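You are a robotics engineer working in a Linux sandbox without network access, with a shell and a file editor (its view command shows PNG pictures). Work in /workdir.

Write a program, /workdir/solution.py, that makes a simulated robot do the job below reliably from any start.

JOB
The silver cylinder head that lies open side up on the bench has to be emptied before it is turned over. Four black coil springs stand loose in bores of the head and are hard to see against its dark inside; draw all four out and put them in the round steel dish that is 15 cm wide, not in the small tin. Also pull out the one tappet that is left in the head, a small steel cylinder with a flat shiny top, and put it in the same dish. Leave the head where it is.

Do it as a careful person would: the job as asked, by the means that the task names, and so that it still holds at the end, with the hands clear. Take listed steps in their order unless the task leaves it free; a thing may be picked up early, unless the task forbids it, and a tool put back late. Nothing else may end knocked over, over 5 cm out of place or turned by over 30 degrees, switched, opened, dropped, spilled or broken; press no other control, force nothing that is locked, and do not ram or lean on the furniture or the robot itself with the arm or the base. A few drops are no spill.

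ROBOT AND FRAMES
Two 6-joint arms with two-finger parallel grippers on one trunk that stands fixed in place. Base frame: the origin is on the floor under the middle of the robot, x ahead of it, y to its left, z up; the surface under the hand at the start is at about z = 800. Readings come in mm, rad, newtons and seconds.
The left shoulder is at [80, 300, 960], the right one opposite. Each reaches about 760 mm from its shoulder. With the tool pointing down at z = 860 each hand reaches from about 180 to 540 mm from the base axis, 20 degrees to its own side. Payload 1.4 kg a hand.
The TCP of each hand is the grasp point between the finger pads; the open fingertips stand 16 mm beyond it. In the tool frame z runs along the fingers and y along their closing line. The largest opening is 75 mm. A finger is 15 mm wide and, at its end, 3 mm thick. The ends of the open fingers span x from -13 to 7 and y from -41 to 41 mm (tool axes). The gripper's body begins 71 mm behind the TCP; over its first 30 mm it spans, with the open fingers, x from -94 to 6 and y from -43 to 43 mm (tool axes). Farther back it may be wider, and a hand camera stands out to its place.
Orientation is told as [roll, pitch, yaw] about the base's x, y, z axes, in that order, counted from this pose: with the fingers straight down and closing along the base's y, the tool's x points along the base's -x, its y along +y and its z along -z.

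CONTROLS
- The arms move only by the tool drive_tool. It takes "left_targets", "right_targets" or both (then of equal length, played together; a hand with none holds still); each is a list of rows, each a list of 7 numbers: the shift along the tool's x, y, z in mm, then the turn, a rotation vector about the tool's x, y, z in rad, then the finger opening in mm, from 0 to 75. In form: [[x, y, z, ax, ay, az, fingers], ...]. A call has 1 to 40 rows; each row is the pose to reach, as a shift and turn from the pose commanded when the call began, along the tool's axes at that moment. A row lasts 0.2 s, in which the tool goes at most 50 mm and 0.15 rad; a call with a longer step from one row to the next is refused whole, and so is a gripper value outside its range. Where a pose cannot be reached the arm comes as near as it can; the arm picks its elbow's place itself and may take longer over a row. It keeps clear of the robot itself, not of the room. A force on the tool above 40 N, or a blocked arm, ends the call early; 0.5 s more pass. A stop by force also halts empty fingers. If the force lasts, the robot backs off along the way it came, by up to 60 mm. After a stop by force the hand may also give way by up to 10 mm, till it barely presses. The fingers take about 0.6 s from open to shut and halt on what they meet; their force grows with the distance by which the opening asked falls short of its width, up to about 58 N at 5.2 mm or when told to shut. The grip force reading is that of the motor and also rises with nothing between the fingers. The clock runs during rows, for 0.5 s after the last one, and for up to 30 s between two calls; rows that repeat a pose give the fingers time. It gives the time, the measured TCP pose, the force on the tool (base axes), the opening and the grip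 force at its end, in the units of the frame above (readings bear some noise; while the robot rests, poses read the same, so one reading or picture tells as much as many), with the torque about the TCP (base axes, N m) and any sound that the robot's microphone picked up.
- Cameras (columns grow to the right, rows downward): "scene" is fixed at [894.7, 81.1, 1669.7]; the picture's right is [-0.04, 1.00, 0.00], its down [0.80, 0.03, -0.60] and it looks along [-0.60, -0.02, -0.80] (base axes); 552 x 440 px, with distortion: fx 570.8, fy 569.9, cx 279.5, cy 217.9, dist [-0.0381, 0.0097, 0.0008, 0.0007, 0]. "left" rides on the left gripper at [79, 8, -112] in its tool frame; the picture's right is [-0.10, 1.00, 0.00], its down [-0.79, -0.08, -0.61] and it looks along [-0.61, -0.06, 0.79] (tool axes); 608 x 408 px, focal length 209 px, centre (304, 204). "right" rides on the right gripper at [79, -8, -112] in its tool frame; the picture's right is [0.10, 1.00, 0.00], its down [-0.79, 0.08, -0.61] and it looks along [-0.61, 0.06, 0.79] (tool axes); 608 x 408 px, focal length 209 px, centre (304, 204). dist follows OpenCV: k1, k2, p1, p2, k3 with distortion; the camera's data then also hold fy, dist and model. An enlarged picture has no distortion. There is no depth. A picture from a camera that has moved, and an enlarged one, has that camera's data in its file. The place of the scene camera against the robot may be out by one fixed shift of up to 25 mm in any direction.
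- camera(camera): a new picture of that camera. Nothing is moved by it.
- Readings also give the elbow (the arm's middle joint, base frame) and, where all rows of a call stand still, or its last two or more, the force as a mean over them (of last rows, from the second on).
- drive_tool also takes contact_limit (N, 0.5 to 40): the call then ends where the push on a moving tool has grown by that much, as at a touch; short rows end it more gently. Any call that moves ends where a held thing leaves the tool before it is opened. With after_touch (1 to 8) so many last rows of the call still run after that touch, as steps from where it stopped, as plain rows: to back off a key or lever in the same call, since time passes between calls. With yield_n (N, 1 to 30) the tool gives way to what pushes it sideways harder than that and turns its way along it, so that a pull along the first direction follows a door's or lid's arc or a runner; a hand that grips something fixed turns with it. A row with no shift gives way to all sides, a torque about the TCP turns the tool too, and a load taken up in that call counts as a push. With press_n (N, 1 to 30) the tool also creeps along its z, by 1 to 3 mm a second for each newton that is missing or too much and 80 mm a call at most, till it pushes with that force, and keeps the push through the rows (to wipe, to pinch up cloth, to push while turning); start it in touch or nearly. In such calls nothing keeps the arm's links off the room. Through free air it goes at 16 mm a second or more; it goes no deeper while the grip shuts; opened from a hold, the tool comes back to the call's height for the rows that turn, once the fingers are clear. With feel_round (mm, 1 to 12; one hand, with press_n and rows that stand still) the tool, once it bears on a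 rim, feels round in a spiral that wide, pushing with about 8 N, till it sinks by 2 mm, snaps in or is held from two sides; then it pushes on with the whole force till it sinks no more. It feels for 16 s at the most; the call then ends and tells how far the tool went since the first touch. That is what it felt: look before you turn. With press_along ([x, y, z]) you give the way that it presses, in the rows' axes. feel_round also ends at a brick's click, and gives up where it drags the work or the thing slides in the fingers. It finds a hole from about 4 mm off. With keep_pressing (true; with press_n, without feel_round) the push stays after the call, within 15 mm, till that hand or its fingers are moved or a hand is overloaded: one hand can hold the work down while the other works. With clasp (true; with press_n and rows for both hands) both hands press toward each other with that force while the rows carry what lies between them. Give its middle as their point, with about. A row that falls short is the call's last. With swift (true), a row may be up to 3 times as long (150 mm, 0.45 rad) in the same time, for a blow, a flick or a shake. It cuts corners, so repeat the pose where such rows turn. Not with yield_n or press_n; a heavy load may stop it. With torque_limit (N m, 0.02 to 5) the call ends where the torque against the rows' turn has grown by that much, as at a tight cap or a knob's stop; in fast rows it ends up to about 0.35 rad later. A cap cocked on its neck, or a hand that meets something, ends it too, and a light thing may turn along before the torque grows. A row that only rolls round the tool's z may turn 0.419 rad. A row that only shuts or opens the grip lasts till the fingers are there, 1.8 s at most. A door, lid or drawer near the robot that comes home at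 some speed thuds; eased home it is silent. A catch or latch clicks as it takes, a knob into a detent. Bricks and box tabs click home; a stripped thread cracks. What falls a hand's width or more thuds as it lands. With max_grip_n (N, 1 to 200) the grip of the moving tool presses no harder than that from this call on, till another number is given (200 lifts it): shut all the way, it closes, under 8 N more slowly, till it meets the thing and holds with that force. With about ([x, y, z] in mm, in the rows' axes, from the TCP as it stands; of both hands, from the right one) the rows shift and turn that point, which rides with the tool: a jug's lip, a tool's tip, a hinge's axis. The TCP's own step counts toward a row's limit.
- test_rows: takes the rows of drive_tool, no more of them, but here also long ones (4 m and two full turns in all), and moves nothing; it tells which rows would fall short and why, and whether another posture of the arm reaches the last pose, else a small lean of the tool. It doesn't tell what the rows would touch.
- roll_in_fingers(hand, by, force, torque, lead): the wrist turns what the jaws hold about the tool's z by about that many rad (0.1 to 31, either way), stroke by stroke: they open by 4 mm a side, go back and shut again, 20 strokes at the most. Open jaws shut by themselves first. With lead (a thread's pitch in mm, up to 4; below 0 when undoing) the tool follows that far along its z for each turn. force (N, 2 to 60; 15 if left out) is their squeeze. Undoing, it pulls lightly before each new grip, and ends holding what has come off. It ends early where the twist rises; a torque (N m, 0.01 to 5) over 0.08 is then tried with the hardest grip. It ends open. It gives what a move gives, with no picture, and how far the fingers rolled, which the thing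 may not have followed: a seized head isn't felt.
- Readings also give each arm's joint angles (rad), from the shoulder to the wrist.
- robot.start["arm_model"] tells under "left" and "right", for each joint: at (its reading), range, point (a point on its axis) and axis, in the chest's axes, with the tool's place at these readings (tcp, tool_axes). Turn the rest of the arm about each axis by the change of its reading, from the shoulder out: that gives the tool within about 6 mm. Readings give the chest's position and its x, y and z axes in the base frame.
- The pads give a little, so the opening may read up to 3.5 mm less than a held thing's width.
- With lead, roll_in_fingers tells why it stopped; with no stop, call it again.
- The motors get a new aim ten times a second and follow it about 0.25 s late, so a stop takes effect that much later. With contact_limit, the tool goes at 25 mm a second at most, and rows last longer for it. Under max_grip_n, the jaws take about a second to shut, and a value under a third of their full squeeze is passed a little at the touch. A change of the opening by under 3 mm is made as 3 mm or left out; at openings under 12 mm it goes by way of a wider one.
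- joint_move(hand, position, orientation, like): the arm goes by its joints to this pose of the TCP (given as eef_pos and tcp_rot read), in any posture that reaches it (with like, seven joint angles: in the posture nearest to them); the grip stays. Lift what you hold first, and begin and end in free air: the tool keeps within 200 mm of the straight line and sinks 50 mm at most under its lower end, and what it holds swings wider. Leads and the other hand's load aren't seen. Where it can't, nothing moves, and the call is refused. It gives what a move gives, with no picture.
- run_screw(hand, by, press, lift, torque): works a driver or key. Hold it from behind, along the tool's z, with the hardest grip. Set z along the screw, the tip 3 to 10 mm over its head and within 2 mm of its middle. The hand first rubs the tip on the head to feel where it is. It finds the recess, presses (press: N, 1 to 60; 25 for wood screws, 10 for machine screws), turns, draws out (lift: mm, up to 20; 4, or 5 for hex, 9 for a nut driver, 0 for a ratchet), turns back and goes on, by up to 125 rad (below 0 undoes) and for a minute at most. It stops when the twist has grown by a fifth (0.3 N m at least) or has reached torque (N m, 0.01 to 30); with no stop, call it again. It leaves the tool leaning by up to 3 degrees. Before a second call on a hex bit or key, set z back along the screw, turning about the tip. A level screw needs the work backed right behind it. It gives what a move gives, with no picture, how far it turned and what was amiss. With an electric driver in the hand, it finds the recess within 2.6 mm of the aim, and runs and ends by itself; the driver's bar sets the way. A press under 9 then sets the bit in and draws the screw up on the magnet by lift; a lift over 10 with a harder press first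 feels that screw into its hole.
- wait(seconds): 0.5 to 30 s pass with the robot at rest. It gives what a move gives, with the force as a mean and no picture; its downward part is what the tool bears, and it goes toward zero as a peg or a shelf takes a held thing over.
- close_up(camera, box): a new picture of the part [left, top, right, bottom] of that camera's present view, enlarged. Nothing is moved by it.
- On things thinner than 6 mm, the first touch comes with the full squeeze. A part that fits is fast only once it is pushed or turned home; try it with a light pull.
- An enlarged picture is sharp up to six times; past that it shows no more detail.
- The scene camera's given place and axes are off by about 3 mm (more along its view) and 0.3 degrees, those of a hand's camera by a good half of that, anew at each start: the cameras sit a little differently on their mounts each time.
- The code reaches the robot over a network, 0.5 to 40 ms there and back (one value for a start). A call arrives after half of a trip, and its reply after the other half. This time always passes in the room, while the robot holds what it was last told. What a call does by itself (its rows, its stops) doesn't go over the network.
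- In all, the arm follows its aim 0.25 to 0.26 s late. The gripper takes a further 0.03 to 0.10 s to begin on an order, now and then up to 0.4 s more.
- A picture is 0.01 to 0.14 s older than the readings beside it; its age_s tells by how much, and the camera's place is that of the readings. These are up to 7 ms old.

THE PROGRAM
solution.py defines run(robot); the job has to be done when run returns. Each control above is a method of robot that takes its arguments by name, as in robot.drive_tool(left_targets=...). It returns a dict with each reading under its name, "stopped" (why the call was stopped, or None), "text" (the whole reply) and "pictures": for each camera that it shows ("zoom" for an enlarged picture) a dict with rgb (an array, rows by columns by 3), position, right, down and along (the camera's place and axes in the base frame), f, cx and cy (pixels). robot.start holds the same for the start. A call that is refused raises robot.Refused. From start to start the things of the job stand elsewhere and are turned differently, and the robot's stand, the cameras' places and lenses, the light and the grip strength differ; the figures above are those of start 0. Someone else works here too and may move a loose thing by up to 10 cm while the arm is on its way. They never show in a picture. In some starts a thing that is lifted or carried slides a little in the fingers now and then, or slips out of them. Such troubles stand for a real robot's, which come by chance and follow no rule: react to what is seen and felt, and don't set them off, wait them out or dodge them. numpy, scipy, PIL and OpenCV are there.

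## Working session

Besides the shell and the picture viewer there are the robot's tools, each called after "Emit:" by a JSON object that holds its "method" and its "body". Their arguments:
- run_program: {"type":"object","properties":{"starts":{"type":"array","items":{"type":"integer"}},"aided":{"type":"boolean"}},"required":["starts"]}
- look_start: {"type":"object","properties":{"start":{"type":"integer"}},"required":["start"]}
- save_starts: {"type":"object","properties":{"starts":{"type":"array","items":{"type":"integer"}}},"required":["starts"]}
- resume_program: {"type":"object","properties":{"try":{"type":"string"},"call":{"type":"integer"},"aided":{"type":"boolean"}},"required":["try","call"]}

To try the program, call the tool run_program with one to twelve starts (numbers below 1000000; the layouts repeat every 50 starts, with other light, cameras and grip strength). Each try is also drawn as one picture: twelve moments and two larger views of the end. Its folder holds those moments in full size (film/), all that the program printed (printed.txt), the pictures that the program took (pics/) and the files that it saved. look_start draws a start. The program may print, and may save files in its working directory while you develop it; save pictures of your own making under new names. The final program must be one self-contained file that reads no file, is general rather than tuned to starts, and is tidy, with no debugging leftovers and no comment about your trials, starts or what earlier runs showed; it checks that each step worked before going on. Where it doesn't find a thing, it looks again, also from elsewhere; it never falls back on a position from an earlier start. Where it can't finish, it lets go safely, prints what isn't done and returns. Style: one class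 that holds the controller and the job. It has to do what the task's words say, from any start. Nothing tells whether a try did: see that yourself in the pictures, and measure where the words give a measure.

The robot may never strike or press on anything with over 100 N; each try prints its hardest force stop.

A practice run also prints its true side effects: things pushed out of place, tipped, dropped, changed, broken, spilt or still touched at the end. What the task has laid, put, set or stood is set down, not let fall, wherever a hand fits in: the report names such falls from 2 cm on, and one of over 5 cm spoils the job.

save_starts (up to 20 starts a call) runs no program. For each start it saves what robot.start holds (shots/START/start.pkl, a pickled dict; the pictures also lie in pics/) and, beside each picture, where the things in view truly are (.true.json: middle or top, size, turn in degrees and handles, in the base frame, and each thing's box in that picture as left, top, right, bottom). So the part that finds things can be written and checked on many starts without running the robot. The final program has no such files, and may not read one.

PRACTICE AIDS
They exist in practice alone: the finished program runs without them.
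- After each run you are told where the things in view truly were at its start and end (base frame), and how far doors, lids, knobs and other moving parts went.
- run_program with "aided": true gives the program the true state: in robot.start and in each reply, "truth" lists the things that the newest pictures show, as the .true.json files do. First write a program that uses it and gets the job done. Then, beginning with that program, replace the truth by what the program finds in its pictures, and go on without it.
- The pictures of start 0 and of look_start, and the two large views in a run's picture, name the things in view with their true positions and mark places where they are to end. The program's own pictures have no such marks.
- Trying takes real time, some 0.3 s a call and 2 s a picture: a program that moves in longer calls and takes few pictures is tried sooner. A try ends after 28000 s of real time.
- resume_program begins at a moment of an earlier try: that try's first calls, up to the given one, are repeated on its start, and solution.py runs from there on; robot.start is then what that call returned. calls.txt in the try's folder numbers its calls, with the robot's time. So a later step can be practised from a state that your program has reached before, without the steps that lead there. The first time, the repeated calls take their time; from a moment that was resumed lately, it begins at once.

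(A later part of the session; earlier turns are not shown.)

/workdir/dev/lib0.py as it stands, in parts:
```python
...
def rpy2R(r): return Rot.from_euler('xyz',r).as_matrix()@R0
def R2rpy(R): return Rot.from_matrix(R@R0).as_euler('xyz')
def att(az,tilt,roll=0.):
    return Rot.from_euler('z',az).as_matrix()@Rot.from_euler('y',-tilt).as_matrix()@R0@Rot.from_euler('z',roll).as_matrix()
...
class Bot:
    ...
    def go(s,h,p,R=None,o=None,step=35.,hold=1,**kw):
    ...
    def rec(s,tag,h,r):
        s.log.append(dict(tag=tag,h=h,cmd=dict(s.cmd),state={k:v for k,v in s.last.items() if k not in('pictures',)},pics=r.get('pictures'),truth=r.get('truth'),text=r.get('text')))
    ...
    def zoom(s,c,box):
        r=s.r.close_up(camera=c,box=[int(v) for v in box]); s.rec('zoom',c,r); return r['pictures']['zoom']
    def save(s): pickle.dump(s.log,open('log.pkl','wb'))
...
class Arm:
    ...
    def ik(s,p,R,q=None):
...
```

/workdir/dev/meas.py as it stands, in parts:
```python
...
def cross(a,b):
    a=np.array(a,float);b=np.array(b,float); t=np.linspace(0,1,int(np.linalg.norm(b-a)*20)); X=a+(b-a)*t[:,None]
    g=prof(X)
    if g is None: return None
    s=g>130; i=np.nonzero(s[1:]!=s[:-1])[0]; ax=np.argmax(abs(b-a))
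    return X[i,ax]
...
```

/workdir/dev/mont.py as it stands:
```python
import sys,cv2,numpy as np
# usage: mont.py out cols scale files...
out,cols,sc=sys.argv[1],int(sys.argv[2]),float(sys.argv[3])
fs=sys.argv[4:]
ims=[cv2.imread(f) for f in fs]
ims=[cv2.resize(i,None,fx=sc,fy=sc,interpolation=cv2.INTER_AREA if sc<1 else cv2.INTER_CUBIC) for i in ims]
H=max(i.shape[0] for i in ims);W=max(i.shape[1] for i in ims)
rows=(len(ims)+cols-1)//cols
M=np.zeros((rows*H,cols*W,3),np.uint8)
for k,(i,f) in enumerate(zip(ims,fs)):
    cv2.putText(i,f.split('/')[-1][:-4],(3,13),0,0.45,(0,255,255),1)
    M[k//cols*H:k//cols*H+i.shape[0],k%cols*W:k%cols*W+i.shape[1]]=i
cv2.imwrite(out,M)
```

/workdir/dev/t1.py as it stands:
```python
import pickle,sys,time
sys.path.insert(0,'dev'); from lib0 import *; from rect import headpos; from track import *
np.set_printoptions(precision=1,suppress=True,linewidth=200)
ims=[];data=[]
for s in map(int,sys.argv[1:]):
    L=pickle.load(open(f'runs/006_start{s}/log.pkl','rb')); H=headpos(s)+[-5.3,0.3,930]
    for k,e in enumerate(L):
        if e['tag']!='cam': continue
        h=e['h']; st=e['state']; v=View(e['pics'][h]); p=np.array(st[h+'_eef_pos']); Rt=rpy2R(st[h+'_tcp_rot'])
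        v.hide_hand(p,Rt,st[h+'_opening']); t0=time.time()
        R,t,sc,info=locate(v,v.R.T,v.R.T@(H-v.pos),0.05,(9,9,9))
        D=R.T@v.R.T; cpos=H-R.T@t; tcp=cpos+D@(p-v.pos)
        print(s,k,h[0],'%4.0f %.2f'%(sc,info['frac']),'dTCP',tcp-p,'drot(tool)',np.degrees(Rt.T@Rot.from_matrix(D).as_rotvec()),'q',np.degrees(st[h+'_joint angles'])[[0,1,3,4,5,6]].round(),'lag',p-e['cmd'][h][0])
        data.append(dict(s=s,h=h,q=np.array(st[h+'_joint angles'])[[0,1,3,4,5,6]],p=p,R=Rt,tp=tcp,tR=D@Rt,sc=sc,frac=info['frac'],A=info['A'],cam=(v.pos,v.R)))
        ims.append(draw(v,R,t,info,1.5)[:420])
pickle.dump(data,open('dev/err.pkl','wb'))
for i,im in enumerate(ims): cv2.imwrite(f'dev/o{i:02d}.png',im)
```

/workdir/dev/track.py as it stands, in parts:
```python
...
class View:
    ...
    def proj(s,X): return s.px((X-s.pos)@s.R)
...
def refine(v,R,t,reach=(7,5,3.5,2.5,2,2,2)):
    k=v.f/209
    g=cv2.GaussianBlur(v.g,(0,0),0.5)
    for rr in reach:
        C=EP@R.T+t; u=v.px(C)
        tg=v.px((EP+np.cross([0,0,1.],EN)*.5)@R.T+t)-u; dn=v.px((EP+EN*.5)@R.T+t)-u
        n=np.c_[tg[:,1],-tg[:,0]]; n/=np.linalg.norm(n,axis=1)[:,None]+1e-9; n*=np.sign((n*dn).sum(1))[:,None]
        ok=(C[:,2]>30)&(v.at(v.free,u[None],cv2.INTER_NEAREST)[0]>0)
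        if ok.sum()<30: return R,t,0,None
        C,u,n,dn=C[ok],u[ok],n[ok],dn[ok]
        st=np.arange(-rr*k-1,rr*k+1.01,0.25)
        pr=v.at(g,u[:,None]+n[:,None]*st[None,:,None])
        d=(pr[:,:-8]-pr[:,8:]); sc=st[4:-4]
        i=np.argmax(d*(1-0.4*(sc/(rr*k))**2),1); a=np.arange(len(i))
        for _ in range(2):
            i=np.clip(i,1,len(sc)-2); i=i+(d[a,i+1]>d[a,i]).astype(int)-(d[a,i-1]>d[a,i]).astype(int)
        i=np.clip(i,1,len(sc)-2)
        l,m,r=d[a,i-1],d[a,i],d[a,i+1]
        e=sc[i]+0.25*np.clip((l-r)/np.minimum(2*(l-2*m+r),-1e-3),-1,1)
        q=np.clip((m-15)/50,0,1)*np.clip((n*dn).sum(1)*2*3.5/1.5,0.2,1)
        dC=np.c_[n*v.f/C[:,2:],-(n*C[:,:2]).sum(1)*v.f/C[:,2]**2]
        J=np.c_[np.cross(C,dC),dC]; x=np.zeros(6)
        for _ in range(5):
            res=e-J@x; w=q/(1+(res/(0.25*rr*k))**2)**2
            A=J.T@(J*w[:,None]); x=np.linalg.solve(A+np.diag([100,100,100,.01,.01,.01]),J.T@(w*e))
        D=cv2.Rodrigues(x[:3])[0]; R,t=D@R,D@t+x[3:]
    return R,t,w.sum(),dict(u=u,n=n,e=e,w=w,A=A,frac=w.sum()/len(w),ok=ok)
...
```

View /workdir/dev/v.png

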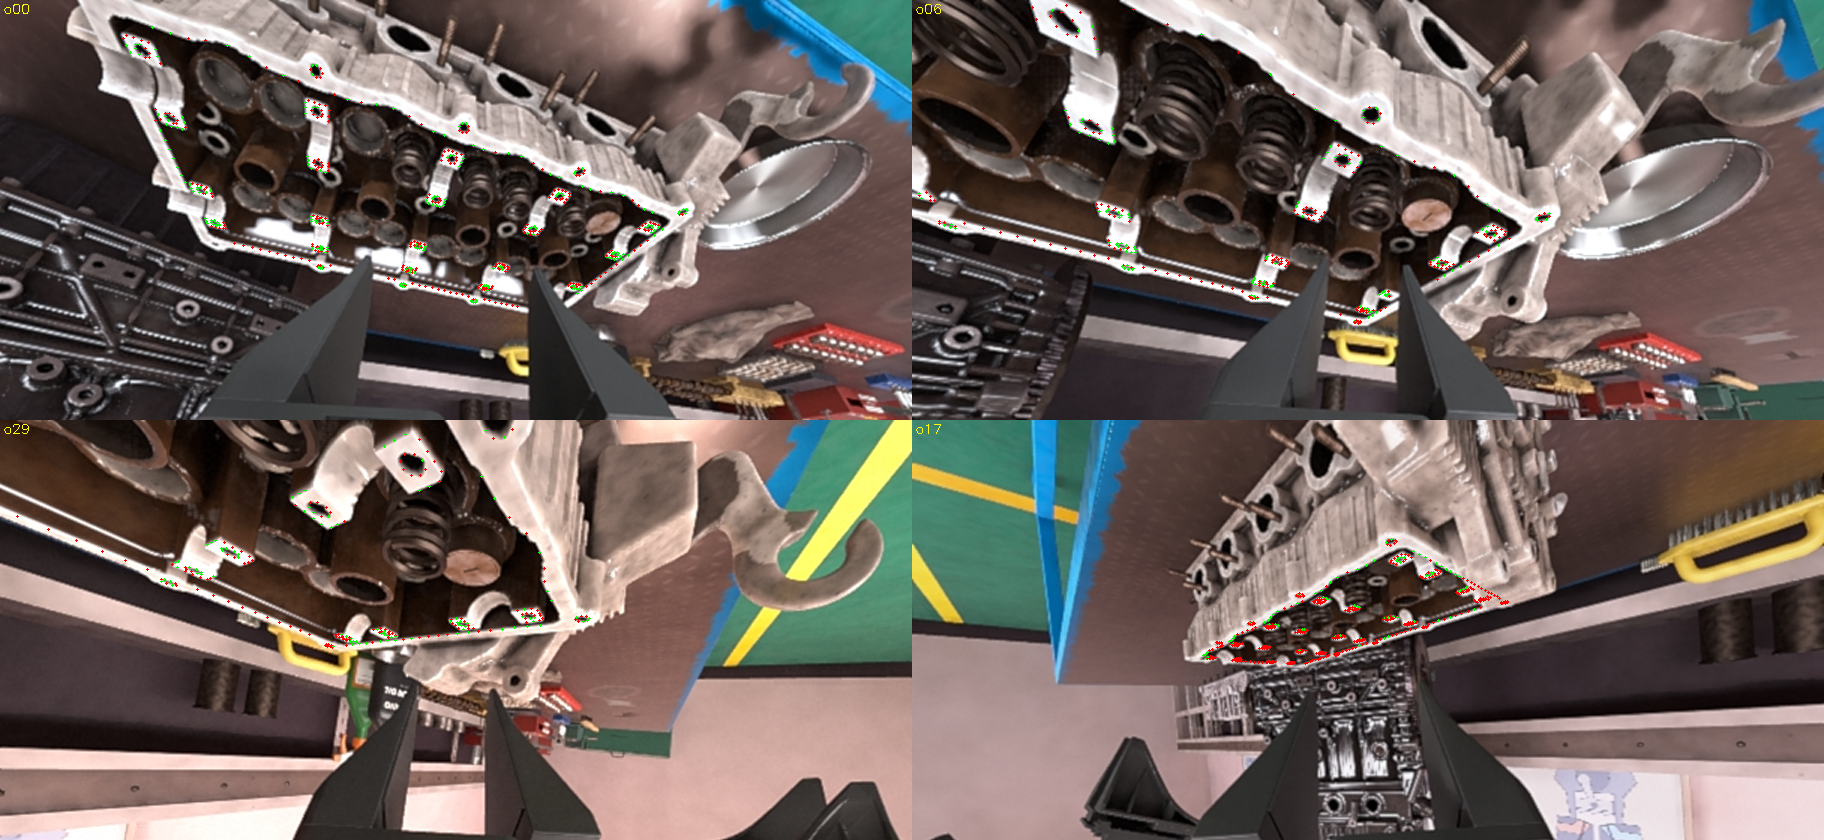

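```bash
cd /workdir; python3 - <<'E'
import pickle,sys,numpy as np
sys.path.insert(0,'dev'); from lib0 import *; from track import View
np.set_printoptions(precision=1,suppress=True,linewidth=200)
seen=set()
for s in range(30):
    d=pickle.load(open(f'shots/{s}/start.pkl','rb'))
    o=[]
    for h in('left','right'):
        p=d['pictures'][h]; R=rpy2R(d[h+'_tcp_rot'])
        o.append((round(p['f']),p['rgb'].shape[:2],p['cx'],p['cy'],'dist' in p,tuple(np.round((p['position']-d[h+'_eef_pos'])@R/2).astype(int).tolist())))
    k=str(o)+str(d['pictures']['scene'].get('model'))
    if k not in seen: print(s,k)
    seen.add(k)
E
python3 - <<'E'
import re
s=open('/workdir/dev/track.py').read()
s=s.replace("""        J=np.c_[np.cross(C,dC),dC]; x=np.zeros(6)""","""        J=np.c_[np.cross(C,dC),dC,np.ones(len(e))]; x=np.r_[np.zeros(6),bloom]""")
s=s.replace("w=q/(1+(res/(0.25*rr*k))**2)**2","w=q/(1+(res/(0.35*rr*k))**2)**2")
s=s.replace("np.diag([100,100,100,.01,.01,.01])","np.diag([100,100,100,.01,.01,.01,3])")
s=s.replace("R,t=D@R,D@t+x[3:]","R,t,bloom=D@R,D@t+x[3:6],x[6]")
s=s.replace("    k=v.f/209\n","    k=v.f/209; bloom=0.4\n")
s=s.replace("ok=ok)","ok=ok,bloom=bloom,res=res)")
open('/workdir/dev/track.py','w').write(s)
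s=open('/workdir/dev/t1.py').read()
s=s.replace("'%4.0f %.2f'%(sc,info['frac'])","'%4.0f %.2f %.2f'%(sc,info['frac'],info['bloom'])").replace(",'q',np.degrees(st[h+'_joint angles'])[[0,1,3,4,5,6]].round(),'lag',p-e['cmd'][h][0]","")
open('/workdir/dev/t1.py','w').write(s)
E
python3 dev/t1.py 3 6 9 11 14 > dev/t1.txt; grep -E '^(3|11) ' dev/t1.txt
```

```text
0 [(209, (408, 608), 304.0, 204.0, False, (39, 4, -56)), (209, (408, 608), 304.0, 204.0, False, (39, -4, -56))]radial
1 [(209, (408, 608), 304.0, 204.0, False, (39, 3, -56)), (209, (408, 608), 304.0, 204.0, False, (40, -4, -56))]radial
2 [(209, (408, 608), 304.0, 204.0, False, (39, 4, -56)), (209, (408, 608), 304.0, 204.0, False, (40, -4, -56))]radial
3 [(209, (408, 608), 304.0, 204.0, False, (40, 4, -56)), (209, (408, 608), 304.0, 204.0, False, (40, -3, -56))]radial
5 [(209, (408, 608), 304.0, 204.0, False, (40, 3, -56)), (209, (408, 608), 304.0, 204.0, False, (40, -3, -56))]radial
6 [(209, (408, 608), 304.0, 204.0, False, (40, 3, -56)), (209, (408, 608), 304.0, 204.0, False, (40, -4, -56))]radial
7 [(209, (408, 608), 304.0, 204.0, False, (39, 4, -56)), (209, (408, 608), 304.0, 204.0, False, (39, -5, -56))]radial
8 [(209, (408, 608), 304.0, 204.0, False, (39, 4, -56)), (209, (408, 608), 304.0, 204.0, False, (40, -5, -56))]radial
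16 [(209, (408, 608), 304.0, 204.0, False, (40, 4, -56)), (209, (408, 608), 304.0, 204.0, False, (39, -3, -56))]radial
26 [(209, (408, 608), 304.0, 204.0, False, (40, 4, -56)), (209, (408, 608), 304.0, 204.0, False, (39, -4, -56))]radial
3 3 r  300 0.62 0.42 dTCP [ 1.3  0.3 -1.5] drot(tool) [0.6 0.3 1.5]
3 5 r  271 0.56 0.38 dTCP [ 1.   2.6 -1.1] drot(tool) [0.3 0.4 1.3]
3 7 r  252 0.52 0.34 dTCP [ 1.3  2.2 -1.2] drot(tool) [0.3 0.4 1.3]
3 9 r  226 0.60 0.43 dTCP [ 2.  -0.5 -2.6] drot(tool) [0.5 0.4 1.4]
3 11 r  200 0.58 0.44 dTCP [ 1.8 -0.5 -2.4] drot(tool) [0.5 0.3 1.4]
3 13 r  181 0.53 0.45 dTCP [ 1.5 -0.3 -3.1] drot(tool) [0.5 0.6 1.4]
3 15 r  154 0.49 0.44 dTCP [ 1.9 -0.5 -2.6] drot(tool) [0.5 0.6 1.3]
3 17 r  125 0.59 0.44 dTCP [ 0.6 -1.9 -2.5] drot(tool) [0.5 1.  1.5]
3 19 r  167 0.43 0.43 dTCP [ 0.7  2.2 -2.4] drot(tool) [0.2 0.4 1.1]
3 21 r  152 0.47 0.44 dTCP [-0.9  1.7 -1.9] drot(tool) [0.3 0.7 1.3]
3 23 r  241 0.47 0.44 dTCP [ 3.1 -0.9 -1.6] drot(tool) [0.4 0.1 1.2]
3 25 r  225 0.49 0.43 dTCP [ 1.7  1.2 -1.8] drot(tool) [0.5 0.2 1.1]
3 27 r  166 0.49 0.45 dTCP [ 0.2  0.  -2.6] drot(tool) [0.2 0.7 1.5]
3 29 r  167 0.42 0.39 dTCP [ 1.   1.8 -2.6] drot(tool) [0.3 0.4 1. ]
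3 31 r  216 0.43 0.34 dTCP [ 0.8 -0.1 -2.6] drot(tool) [0.6 0.2 1.3]
3 33 r  191 0.43 0.39 dTCP [ 1.1  2.3 -0.6] drot(tool) [0.3 0.1 1.5]
3 35 l  113 0.30 0.46 dTCP [ 0.7  8.3 -6.9] drot(tool) [0.7 1.9 0.5]
3 37 l  129 0.24 0.58 dTCP [  3.1   8.  -12.9] drot(tool) [0.3 2.2 0.9]
3 39 l   91 0.17 0.62 dTCP [  3.4   5.3 -15.2] drot(tool) [0.6 2.2 1.1]
3 41 l   97 0.22 0.60 dTCP [ 0.5  4.5 -7.4] drot(tool) [ 1.2  1.3 -0.1]
3 43 l  106 0.29 0.50 dTCP [ 0.4  8.1 -7.7] drot(tool) [0.6 1.9 0.5]
11 3 r  262 0.57 0.51 dTCP [ 3.  -0.9 -3.9] drot(tool) [-0.1  1.5  0.3]
11 5 r  244 0.51 0.47 dTCP [ 2.8  1.2 -4.5] drot(tool) [-0.4  1.7 -0. ]
11 7 r  229 0.49 0.45 dTCP [ 2.8  1.1 -4. ] drot(tool) [-0.4  1.6 -0. ]
11 9 r  221 0.55 0.49 dTCP [ 3.6 -2.1 -4.7] drot(tool) [-0.1  1.6  0.2]
11 11 r  196 0.54 0.51 dTCP [ 3.7 -2.3 -4.6] drot(tool) [-0.1  1.6  0.1]
11 13 r  187 0.55 0.49 dTCP [ 4.1 -3.1 -5.2] drot(tool) [-0.1  1.7  0.1]
11 15 r  159 0.53 0.54 dTCP [ 4.  -3.6 -4.9] drot(tool) [-0.1  1.8  0.1]
11 17 r  143 0.60 0.55 dTCP [ 3.7 -3.4 -5. ] drot(tool) [-0.7  1.8  0.5]
11 19 r  116 0.62 0.52 dTCP [ 3.5 -3.7 -5.3] drot(tool) [-0.7  1.8  0.3]
11 21 r  150 0.36 0.45 dTCP [ 3.3  0.4 -7.3] drot(tool) [-0.3  1.5 -0.3]
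11 23 r  137 0.40 0.57 dTCP [ 2.   1.8 -5.5] drot(tool) [-0.8  1.4  0.4]
11 25 r  219 0.43 0.57 dTCP [ 4.9 -3.6 -6. ] drot(tool) [ 0.6  1.4 -0.7]
11 27 r  203 0.45 0.55 dTCP [ 3.8 -0.9 -6.6] drot(tool) [ 0.6  1.5 -0.2]
11 29 r  154 0.48 0.52 dTCP [ 3.2 -1.2 -7.4] drot(tool) [-0.9  1.5 -0.1]
11 31 r  151 0.36 0.51 dTCP [ 3.4 -0.1 -7.2] drot(tool) [-0.3  1.7 -0.3]
11 33 r  186 0.46 0.49 dTCP [ 3.9 -2.6 -8. ] drot(tool) [ 0.1  1.6 -0.2]
11 35 r  227 0.47 0.45 dTCP [ 2.7  2.6 -5.3] drot(tool) [-0.5  1.4  0.1]
11 37 l  142 0.33 0.29 dTCP [-1.7  6.5 -5.1] drot(tool) [ 2.3  1.8 -2.3]
11 39 l  148 0.28 0.40 dTCP [-0.8  8.8 -9.9] drot(tool) [ 1.9  2.2 -1.9]
11 41 l  122 0.23 0.49 dTCP [ -0.8   6.3 -12.4] drot(tool) [ 2.1  2.3 -1.5]
11 43 l  108 0.23 0.40 dTCP [-4.   4.1 -3.7] drot(tool) [ 2.5  0.5 -2.8]
11 45 l  136 0.31 0.30 dTCP [-1.7  6.1 -5.4] drot(tool) [ 2.4  1.8 -2.2]
```

```bash
cd /workdir; cat dev/lib0.py > solution.py; cat >> solution.py <<'E'
def run(robot):
    b=Bot(robot); rng=np.random.default_rng(1)
    A={h:Arm(robot.start,h) for h in('left','right')}
    for h,sg in(('right',-1),('left',1)):
        b.go(h,b.cmd[h][0]+[-20,0,150],att(0,0.3))
        p=np.array([480,sg*200,1040.]); R=att(-sg*0.25,0.6)
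        b.last=robot.joint_move(hand=h,position=list(p),orientation=list(R2rpy(R))); b.cmd[h]=(p,R); b.rec('go',h,b.last)
        for k in range(14):
            s=[25,25,25,25,4,4,4,4,2,2,2,25,4,4][k]
            p2=(p if s>5 else b.cmd[h][0])+rng.normal(size=3)*s*[.6,1,.6]
            b.go(h,p2,att(-sg*0.25+rng.normal()*s*.003,0.6+rng.normal()*s*.003),hold=k%2*2)
        b.go(h,[400,sg*250,1080],att(0,1.2))
        for o in(75,30):
            b.go(h,b.cmd[h][0],None,o,hold=4)
            b.zoom(h,[204,140,404,274])
    b.save()
E
```

```text
(no output)
```

Emit:
{"method": "run_program", "body": {"starts": [0,5,13,26]}}

```text
start 0: the program ran to its end; ended at 43 s after 42 calls; force stops 0; side effects: none; picture: runs/007_start0/film.png
truly, at the start (base frame, mm): valve spring middle [533.0, -146.0, 916.0], turned -90.0 degrees; spring dish top [497.0, 301.0, 814.0], turned 178.0 degrees; valve spring middle [533.0, -92.0, 916.0], turned -90.0 degrees; valve spring middle [533.0, -58.0, 916.0], turned -90.0 degrees; valve spring middle [533.0, -6.0, 916.0], turned -90.0 degrees; number one tappet middle [532.0, 29.0, 907.0], turned -90.0 degrees; spring dish middle [497.0, 301.0, 821.0], turned 178.0 degrees; twin-cam cylinder head middle [538.0, -120.0, 880.0], turned -90.0 degrees
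truly, at the end (base frame, mm): valve spring middle [533.0, -146.0, 916.0], turned -90.0 degrees; spring dish top [497.0, 301.0, 814.0], turned 178.0 degrees; valve spring middle [533.0, -92.0, 916.0], turned -90.0 degrees; valve spring middle [533.0, -58.0, 916.0], turned -90.0 degrees; valve spring middle [533.0, -6.0, 916.0], turned -90.0 degrees; number one tappet middle [532.0, 29.0, 907.0], turned -90.0 degrees; spring dish middle [497.0, 301.0, 821.0], turned 178.0 degrees; twin-cam cylinder head middle [538.0, -120.0, 880.0], turned -90.0 degrees

start 5: the program ran to its end; ended at 42 s after 42 calls; force stops 0; side effects: none; picture: runs/007_start5/film.png
truly, at the start (base frame, mm): valve spring middle [533.0, -146.0, 916.0], turned -90.0 degrees; spring dish top [523.0, 295.0, 814.0], turned -174.0 degrees; valve spring middle [533.0, -92.0, 916.0], turned -90.0 degrees; valve spring middle [533.0, -58.0, 916.0], turned -90.0 degrees; valve spring middle [533.0, -6.0, 916.0], turned -90.0 degrees; number one tappet middle [532.0, 29.0, 907.0], turned -90.0 degrees; spring dish middle [523.0, 295.0, 821.0], turned -174.0 degrees; twin-cam cylinder head middle [538.0, -120.0, 880.0], turned -90.0 degrees
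truly, at the end (base frame, mm): valve spring middle [533.0, -146.0, 916.0], turned -90.0 degrees; spring dish top [523.0, 295.0, 814.0], turned -174.0 degrees; valve spring middle [533.0, -92.0, 916.0], turned -90.0 degrees; valve spring middle [533.0, -58.0, 916.0], turned -90.0 degrees; valve spring middle [533.0, -6.0, 916.0], turned -90.0 degrees; number one tappet middle [532.0, 29.0, 907.0], turned -90.0 degrees; spring dish middle [523.0, 295.0, 821.0], turned -174.0 degrees; twin-cam cylinder head middle [538.0, -120.0, 880.0], turned -90.0 degrees

start 13: the program ran to its end; ended at 42 s after 42 calls; force stops 0; side effects: none; picture: runs/007_start13/film.png
truly, at the start (base frame, mm): valve spring middle [533.0, -196.0, 916.0], turned -90.0 degrees; spring dish top [615.0, 299.0, 814.0], turned 129.0 degrees; valve spring middle [533.0, -142.0, 916.0], turned -90.0 degrees; valve spring middle [533.0, -108.0, 916.0], turned -90.0 degrees; valve spring middle [533.0, -56.0, 916.0], turned -90.0 degrees; number one tappet middle [532.0, -21.0, 907.0], turned -90.0 degrees; spring dish middle [615.0, 299.0, 821.0], turned 129.0 degrees; twin-cam cylinder head middle [538.0, -170.0, 880.0], turned -90.0 degrees
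truly, at the end (base frame, mm): valve spring middle [533.0, -196.0, 916.0], turned -90.0 degrees; spring dish top [615.0, 299.0, 814.0], turned 129.0 degrees; valve spring middle [533.0, -142.0, 916.0], turned -90.0 degrees; valve spring middle [533.0, -108.0, 916.0], turned -90.0 degrees; valve spring middle [533.0, -56.0, 916.0], turned -90.0 degrees; number one tappet middle [532.0, -21.0, 907.0], turned -90.0 degrees; twin-cam cylinder head middle [538.0, -170.0, 880.0], turned -90.0 degrees; spring dish middle [615.0, 299.0, 821.0], turned 129.0 degrees

start 26: the program ran to its end; ended at 43 s after 42 calls; force stops 0; side effects: none; picture: runs/007_start26/film.png
truly, at the start (base frame, mm): valve spring middle [533.0, -196.0, 916.0], turned -90.0 degrees; spring dish top [514.0, 210.0, 814.0], turned -57.0 degrees; valve spring middle [533.0, -142.0, 916.0], turned -90.0 degrees; valve spring middle [533.0, -108.0, 916.0], turned -90.0 degrees; valve spring middle [533.0, -56.0, 916.0], turned -90.0 degrees; number one tappet middle [532.0, -21.0, 907.0], turned -90.0 degrees; spring dish middle [514.0, 210.0, 821.0], turned -57.0 degrees; twin-cam cylinder head middle [538.0, -170.0, 880.0], turned -90.0 degrees
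truly, at the end (base frame, mm): valve spring middle [533.0, -196.0, 916.0], turned -90.0 degrees; spring dish top [514.0, 210.0, 814.0], turned -57.0 degrees; valve spring middle [533.0, -142.0, 916.0], turned -90.0 degrees; valve spring middle [533.0, -108.0, 916.0], turned -90.0 degrees; valve spring middle [533.0, -56.0, 916.0], turned -90.0 degrees; number one tappet middle [532.0, -21.0, 907.0], turned -90.0 degrees; spring dish middle [514.0, 210.0, 821.0], turned -57.0 degrees; twin-cam cylinder head middle [538.0, -170.0, 880.0], turned -90.0 degrees
```

```bash
cd /workdir; cat > dev/db.py <<'E'
import pickle,sys
sys.path.insert(0,'dev'); from lib0 import *
np.set_printoptions(precision=1,suppress=True,linewidth=200)
for s in(0,5,13,26):
    L=pickle.load(open(f'runs/007_start{s}/log.pkl','rb')); st=pickle.load(open(f'shots/{s}/start.pkl','rb'))
    for h in('right','left'):
        A=Arm(st,h); prev=None; D=[]
        for e in [e for e in L if e['tag']=='go' and e['h']==h][1:16]:
            S=e['state']; qc=A.ik(*e['cmd'][h]); qm=A.ik(np.array(S[h+'_eef_pos']),rpy2R(S[h+'_tcp_rot']))
            if prev is not None:
                D.append(((qm-prev)*1000,(qm-qc)*1000))
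                if s==0 and h=='right': print('moved',(qm-prev)*1000,' err',(qm-qc)*1000,'lag',S[h+'_eef_pos']-e['cmd'][h][0],'F',S[h+'_ft_force'])
            prev=qm
        D=np.array(D)
        up=np.array([np.median(D[D[:,0,j]>3,1,j]) for j in range(6)]); dn=np.array([np.median(D[D[:,0,j]<-3,1,j]) for j in range(6)])
        print(s,h,'band',(dn-up)/2,'sag',(dn+up)/2)
E
python3 dev/db.py;  python3 dev/mont.py dev/v.png 4 0.75 runs/007_start{0,5}/pics/*zoom.png
```

```text
moved [ 66.4  -3.   22.8 -78.6  93.7 128.1]  err [ -4.3   9.4  -5.8   7.3 -10.   -3.8] lag [ 0.3 -0.3 -2.8] F [6.8, 0.5, 3.5]
moved [-104.2    1.8  -38.7   65.  -125.7 -181.1]  err [ 2.8 -7.2 13.3 -9.5  7.2  3.5] lag [-0.8  0.  -0.7] F [-3.3, -0.2, -3.7]
moved [76.3 39.6 -7.3 17.4 56.4 90.2]  err [-1.  -9.6  2.8 -3.5 -4.5 -4.5] lag [-0.4  0.   3.3] F [-8.1, -3.3, -4.7]
moved [-27.6   9.1 -26.6   5.5   3.8  12.7]  err [  2.2 -10.3   9.6  -4.9  -9.8  -4.7] lag [-1.9  2.   1.5] F [-4.7, -0.3, -3.0]
moved [ -8.4  15.  -35.1  33.1 -26.1 -58. ]  err [  6.3 -10.6  12.2  -7.4   9.4   7.2] lag [-1.6  1.2  1. ] F [-5.4, -0.5, -4.7]
moved [ -2.  -28.8  70.8 -53.9  -3.7   1. ]  err [ 2.6 16.5 -7.6  8.6  0.4 -1.8] lag [ 0.4  1.1 -5.1] F [4.4, 1.5, 1.6]
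moved [-17.7  -0.6   4.9 -19.7 -19.3 -26. ]  err [ 2.6  4.8  6.  -4.2  3.8  4.8] lag [ 0.   0.8 -3.7] F [5.2, 1.4, 2.4]
moved [-0.1  1.9 -2.4  1.3  5.1  7.3]  err [ 5.  -1.1  0.3  2.3 -2.7 -4.1] lag [-1.1  2.3  0.2] F [-2.4, 0.3, -1.0]
moved [-3.1 -0.1  1.4 -0.3  1.4  4.8]  err [ 3.4  4.2 -4.9  1.3 -4.9 -4.3] lag [ 0.4  2.3 -0.2] F [3.3, 1.5, 2.0]
moved [ -0.8  -4.5  17.8 -13.2  -2.7  -4. ]  err [ 4.   5.3  0.9  0.2 -1.4  0.3] lag [-0.3  2.  -2.6] F [2.8, 1.5, 2.8]
moved [-3.8  2.2 -4.4  4.1  3.3  1.7]  err [ 3.6  6.7  1.1  0.5  0.1 -0.5] lag [-0.2  1.5 -3.2] F [0.9, 0.9, -0.5]
moved [110.9 -30.   11.6  49.4 110.8 167.8]  err [ -1.6   9.9   9.8 -14.5  -2.6  -5.6] lag [ 2.3  0.2 -6. ] F [1.8, 0.2, -0.2]
moved [ -5.1 -25.1  35.9 -34.1 -43.2 -64.3]  err [ 1.4 13.3 -9.7  8.9  0.7  5.6] lag [ 0.5  0.9 -2.8] F [3.9, 2.5, 3.4]
moved [ 1.2 -0.2 -0.2  0.4  0.7  1. ]  err [-1.8 15.4 -5.5  2.9 -4.9 -2.4] lag [ 1.5  0.4 -4.6] F [1.8, 0.9, -0.6]
0 right band [ 2.2 10.1  6.   6.7  3.7  4.6] sag [ 0.6 -0.2  3.6  0.6  0.1  0.2]
0 left band [ 3.7 11.2  8.   6.1  5.2  6.3] sag [-0.6 -0.6  1.7 -1.3 -0.9  0.6]
5 right band [ 4.  11.   4.2  7.1  4.3  4.6] sag [ 1.5  3.8  1.7 -4.8  2.   2.5]
5 left band [5.3 8.4 5.8 6.4 4.1 5. ] sag [-1.6  1.6 -0.8  3.1 -0.8 -2.1]
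13 right band [ 2.   6.9 -0.1  3.8  5.5  3.1] sag [-0.8  2.4  4.6 -1.7 -1.3  0.1]
13 left band [3.6 7.9 5.5 2.5 3.  5.1] sag [ 0.1 -2.1  8.  -2.1 -2.1 -0.5]
26 right band [2.8 9.9 4.6 8.4 7.1 5.1] sag [-1.2  1.5 -0.3  1.4 -1.1  1.2]
26 left band [2.6 9.8 6.2 5.5 4.2 6.6] sag [-1.1 -0.4  2.2 -1.4 -1.  -0.9]
```

View /workdir/dev/v.png

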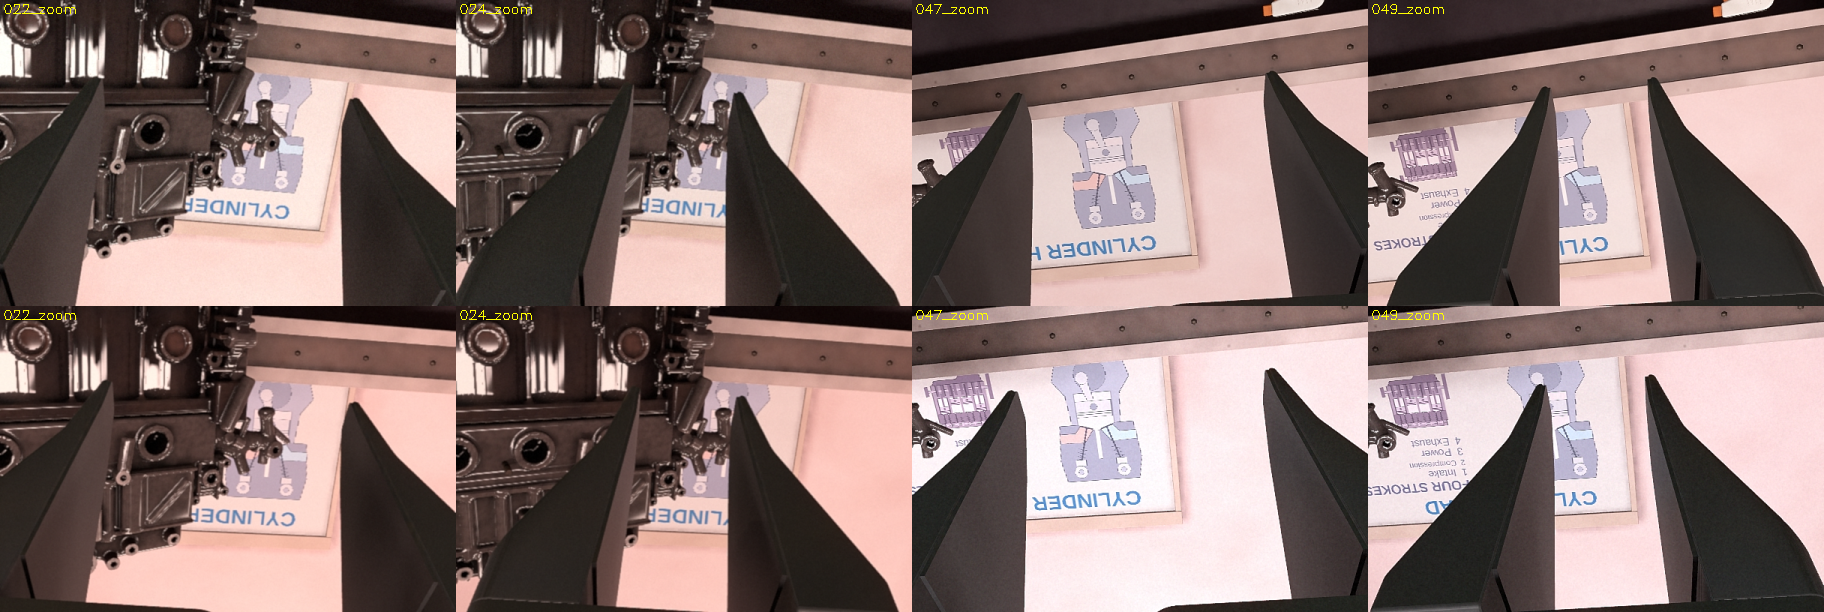

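```bash
cd /workdir; cat > dev/fing.py <<'E'
import pickle,sys
sys.path.insert(0,'dev'); from lib0 import *; from track import *
from scipy.optimize import least_squares
np.set_printoptions(precision=2,suppress=True,linewidth=200)
V=[]
for i,s in enumerate((0,5,13,26)):
    for e in pickle.load(open(f'runs/007_start{s}/log.pkl','rb')):
        if e['tag']=='zoom':
            h=e['h']; st=e['state']; v=View(e['pics']['zoom']); v.p=np.array(st[h+'_eef_pos']); v.T=rpy2R(st[h+'_tcp_rot']); v.o=st[h+'_opening']; v.k=2*i+(h=='left'); V.append(v)
ZO=np.array([15,10,4,-2,-8,-14,-20,-28.]); ZI=np.array([14,6,-6,-18,-30.])
m0=np.r_[2,2.5,3,3.5,4,5,6.5,9, -6.5,-13.5,-24,-34.5,-45, 0.,0.]
def model(m,o,side):
    zo=np.linspace(15,-28,30); zi=np.linspace(14,-30,30); xt=np.linspace(5,-3,6)
    yo=lambda z:o/2+m[13]+m[14]*(16-z)/50
    A=np.c_[0*zo+6.5,side*(yo(zo)+np.interp(-zo,-ZO,m[:8])),zo]
    B=np.c_[np.interp(-zi,-ZI,m[8:13]),side*yo(zi),zi]
    C=np.c_[xt,0*xt+side*yo(16),0*xt+16]
    return [A,B,C]
def pts(v,m,d):
    U=[];N=[]
    for side in(-1,1):
        for j,P in enumerate(model(m,v.o,side)):
            u=v.proj(v.p+(P-d)@v.T.T); t=np.gradient(u,axis=0); n=np.c_[t[:,1],-t[:,0]]; n/=np.linalg.norm(n,axis=1)[:,None]
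            n*=np.sign(n[:,:1])*side*(1 if j==0 else -1); U.append(u);N.append(n)
    return np.vstack(U),np.vstack(N)
x=np.r_[m0,np.zeros(24)]
for reach in(18,12,8,5,3,3):
    T=[]
    for v in V:
        u,n=pts(v,x[:15],x[15+3*v.k:][:3]); st=np.arange(-reach-1.5,reach+1.6,.25)
        pr=v.at(cv2.GaussianBlur(v.g,(0,0),.7),u[:,None]+n[:,None]*st[None,:,None]); d=pr[:,12:]-pr[:,:-12]
        i=d.argmax(1); T.append((u+n*st[6:-6][i][:,None],n,np.clip((d.max(1)-25)/40,0,1)))
    def res(x): return np.concatenate([(((pts(v,x[:15],x[15+3*v.k:][:3])[0]-t)*n).sum(1)*w)/.5 for v,(t,n,w) in zip(V,T)]+[x[15:]/1.7*5,(x[:15]-m0)/3])
    x=least_squares(res,x,loss='soft_l1').x
print(x[:8],x[8:13],x[13:15]); print(x[15:].reshape(-1,3)); print(np.percentile(abs(res(x))*.5,[50,80,95]))
for i,v in enumerate(V[4:8]):
    im=v.rgb[:,:,::-1].copy()
    for a in pts(v,x[:15],x[15+3*v.k:][:3])[0]: cv2.circle(im,(int(a[0]+.5),int(a[1]+.5)),1,(0,255,0),-1)
    cv2.imwrite(f'dev/o{i:02d}.png',im)
for v in V[::2]: print((v.pos-v.p)@v.T+x[15+3*v.k:][:3])
E
python3 dev/fing.py; python3 dev/mont.py dev/v.png 2 1 dev/o01.png dev/o02.png
```

```text
[ 3.06  3.75  4.58  5.4   6.13  7.75 10.13 13.11] [ -6.48 -15.93 -26.2  -35.78 -45.52] [-0.11  2.03]
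[[ 0.38  1.55  4.11]
 [ 1.15 -2.59  0.08]
 [ 1.66 -1.93  1.47]
 [-3.45  0.86  2.72]
 [-3.85 -0.22  2.02]
 [-2.04  0.13  3.11]
 [ 0.23 -0.14 -2.2 ]
 [-0.07  0.53  1.8 ]]
[0.26 0.75 1.49]
[  79.45   -7.06 -106.77]
[  80.35    6.2  -111.23]
[  82.02   -8.5  -112.71]
[  76.39    7.21 -110.07]
[  75.99   -7.91 -111.44]
[  77.46    6.83 -108.99]
[  79.17   -7.38 -113.2 ]
[  79.53    8.99 -110.9 ]
```

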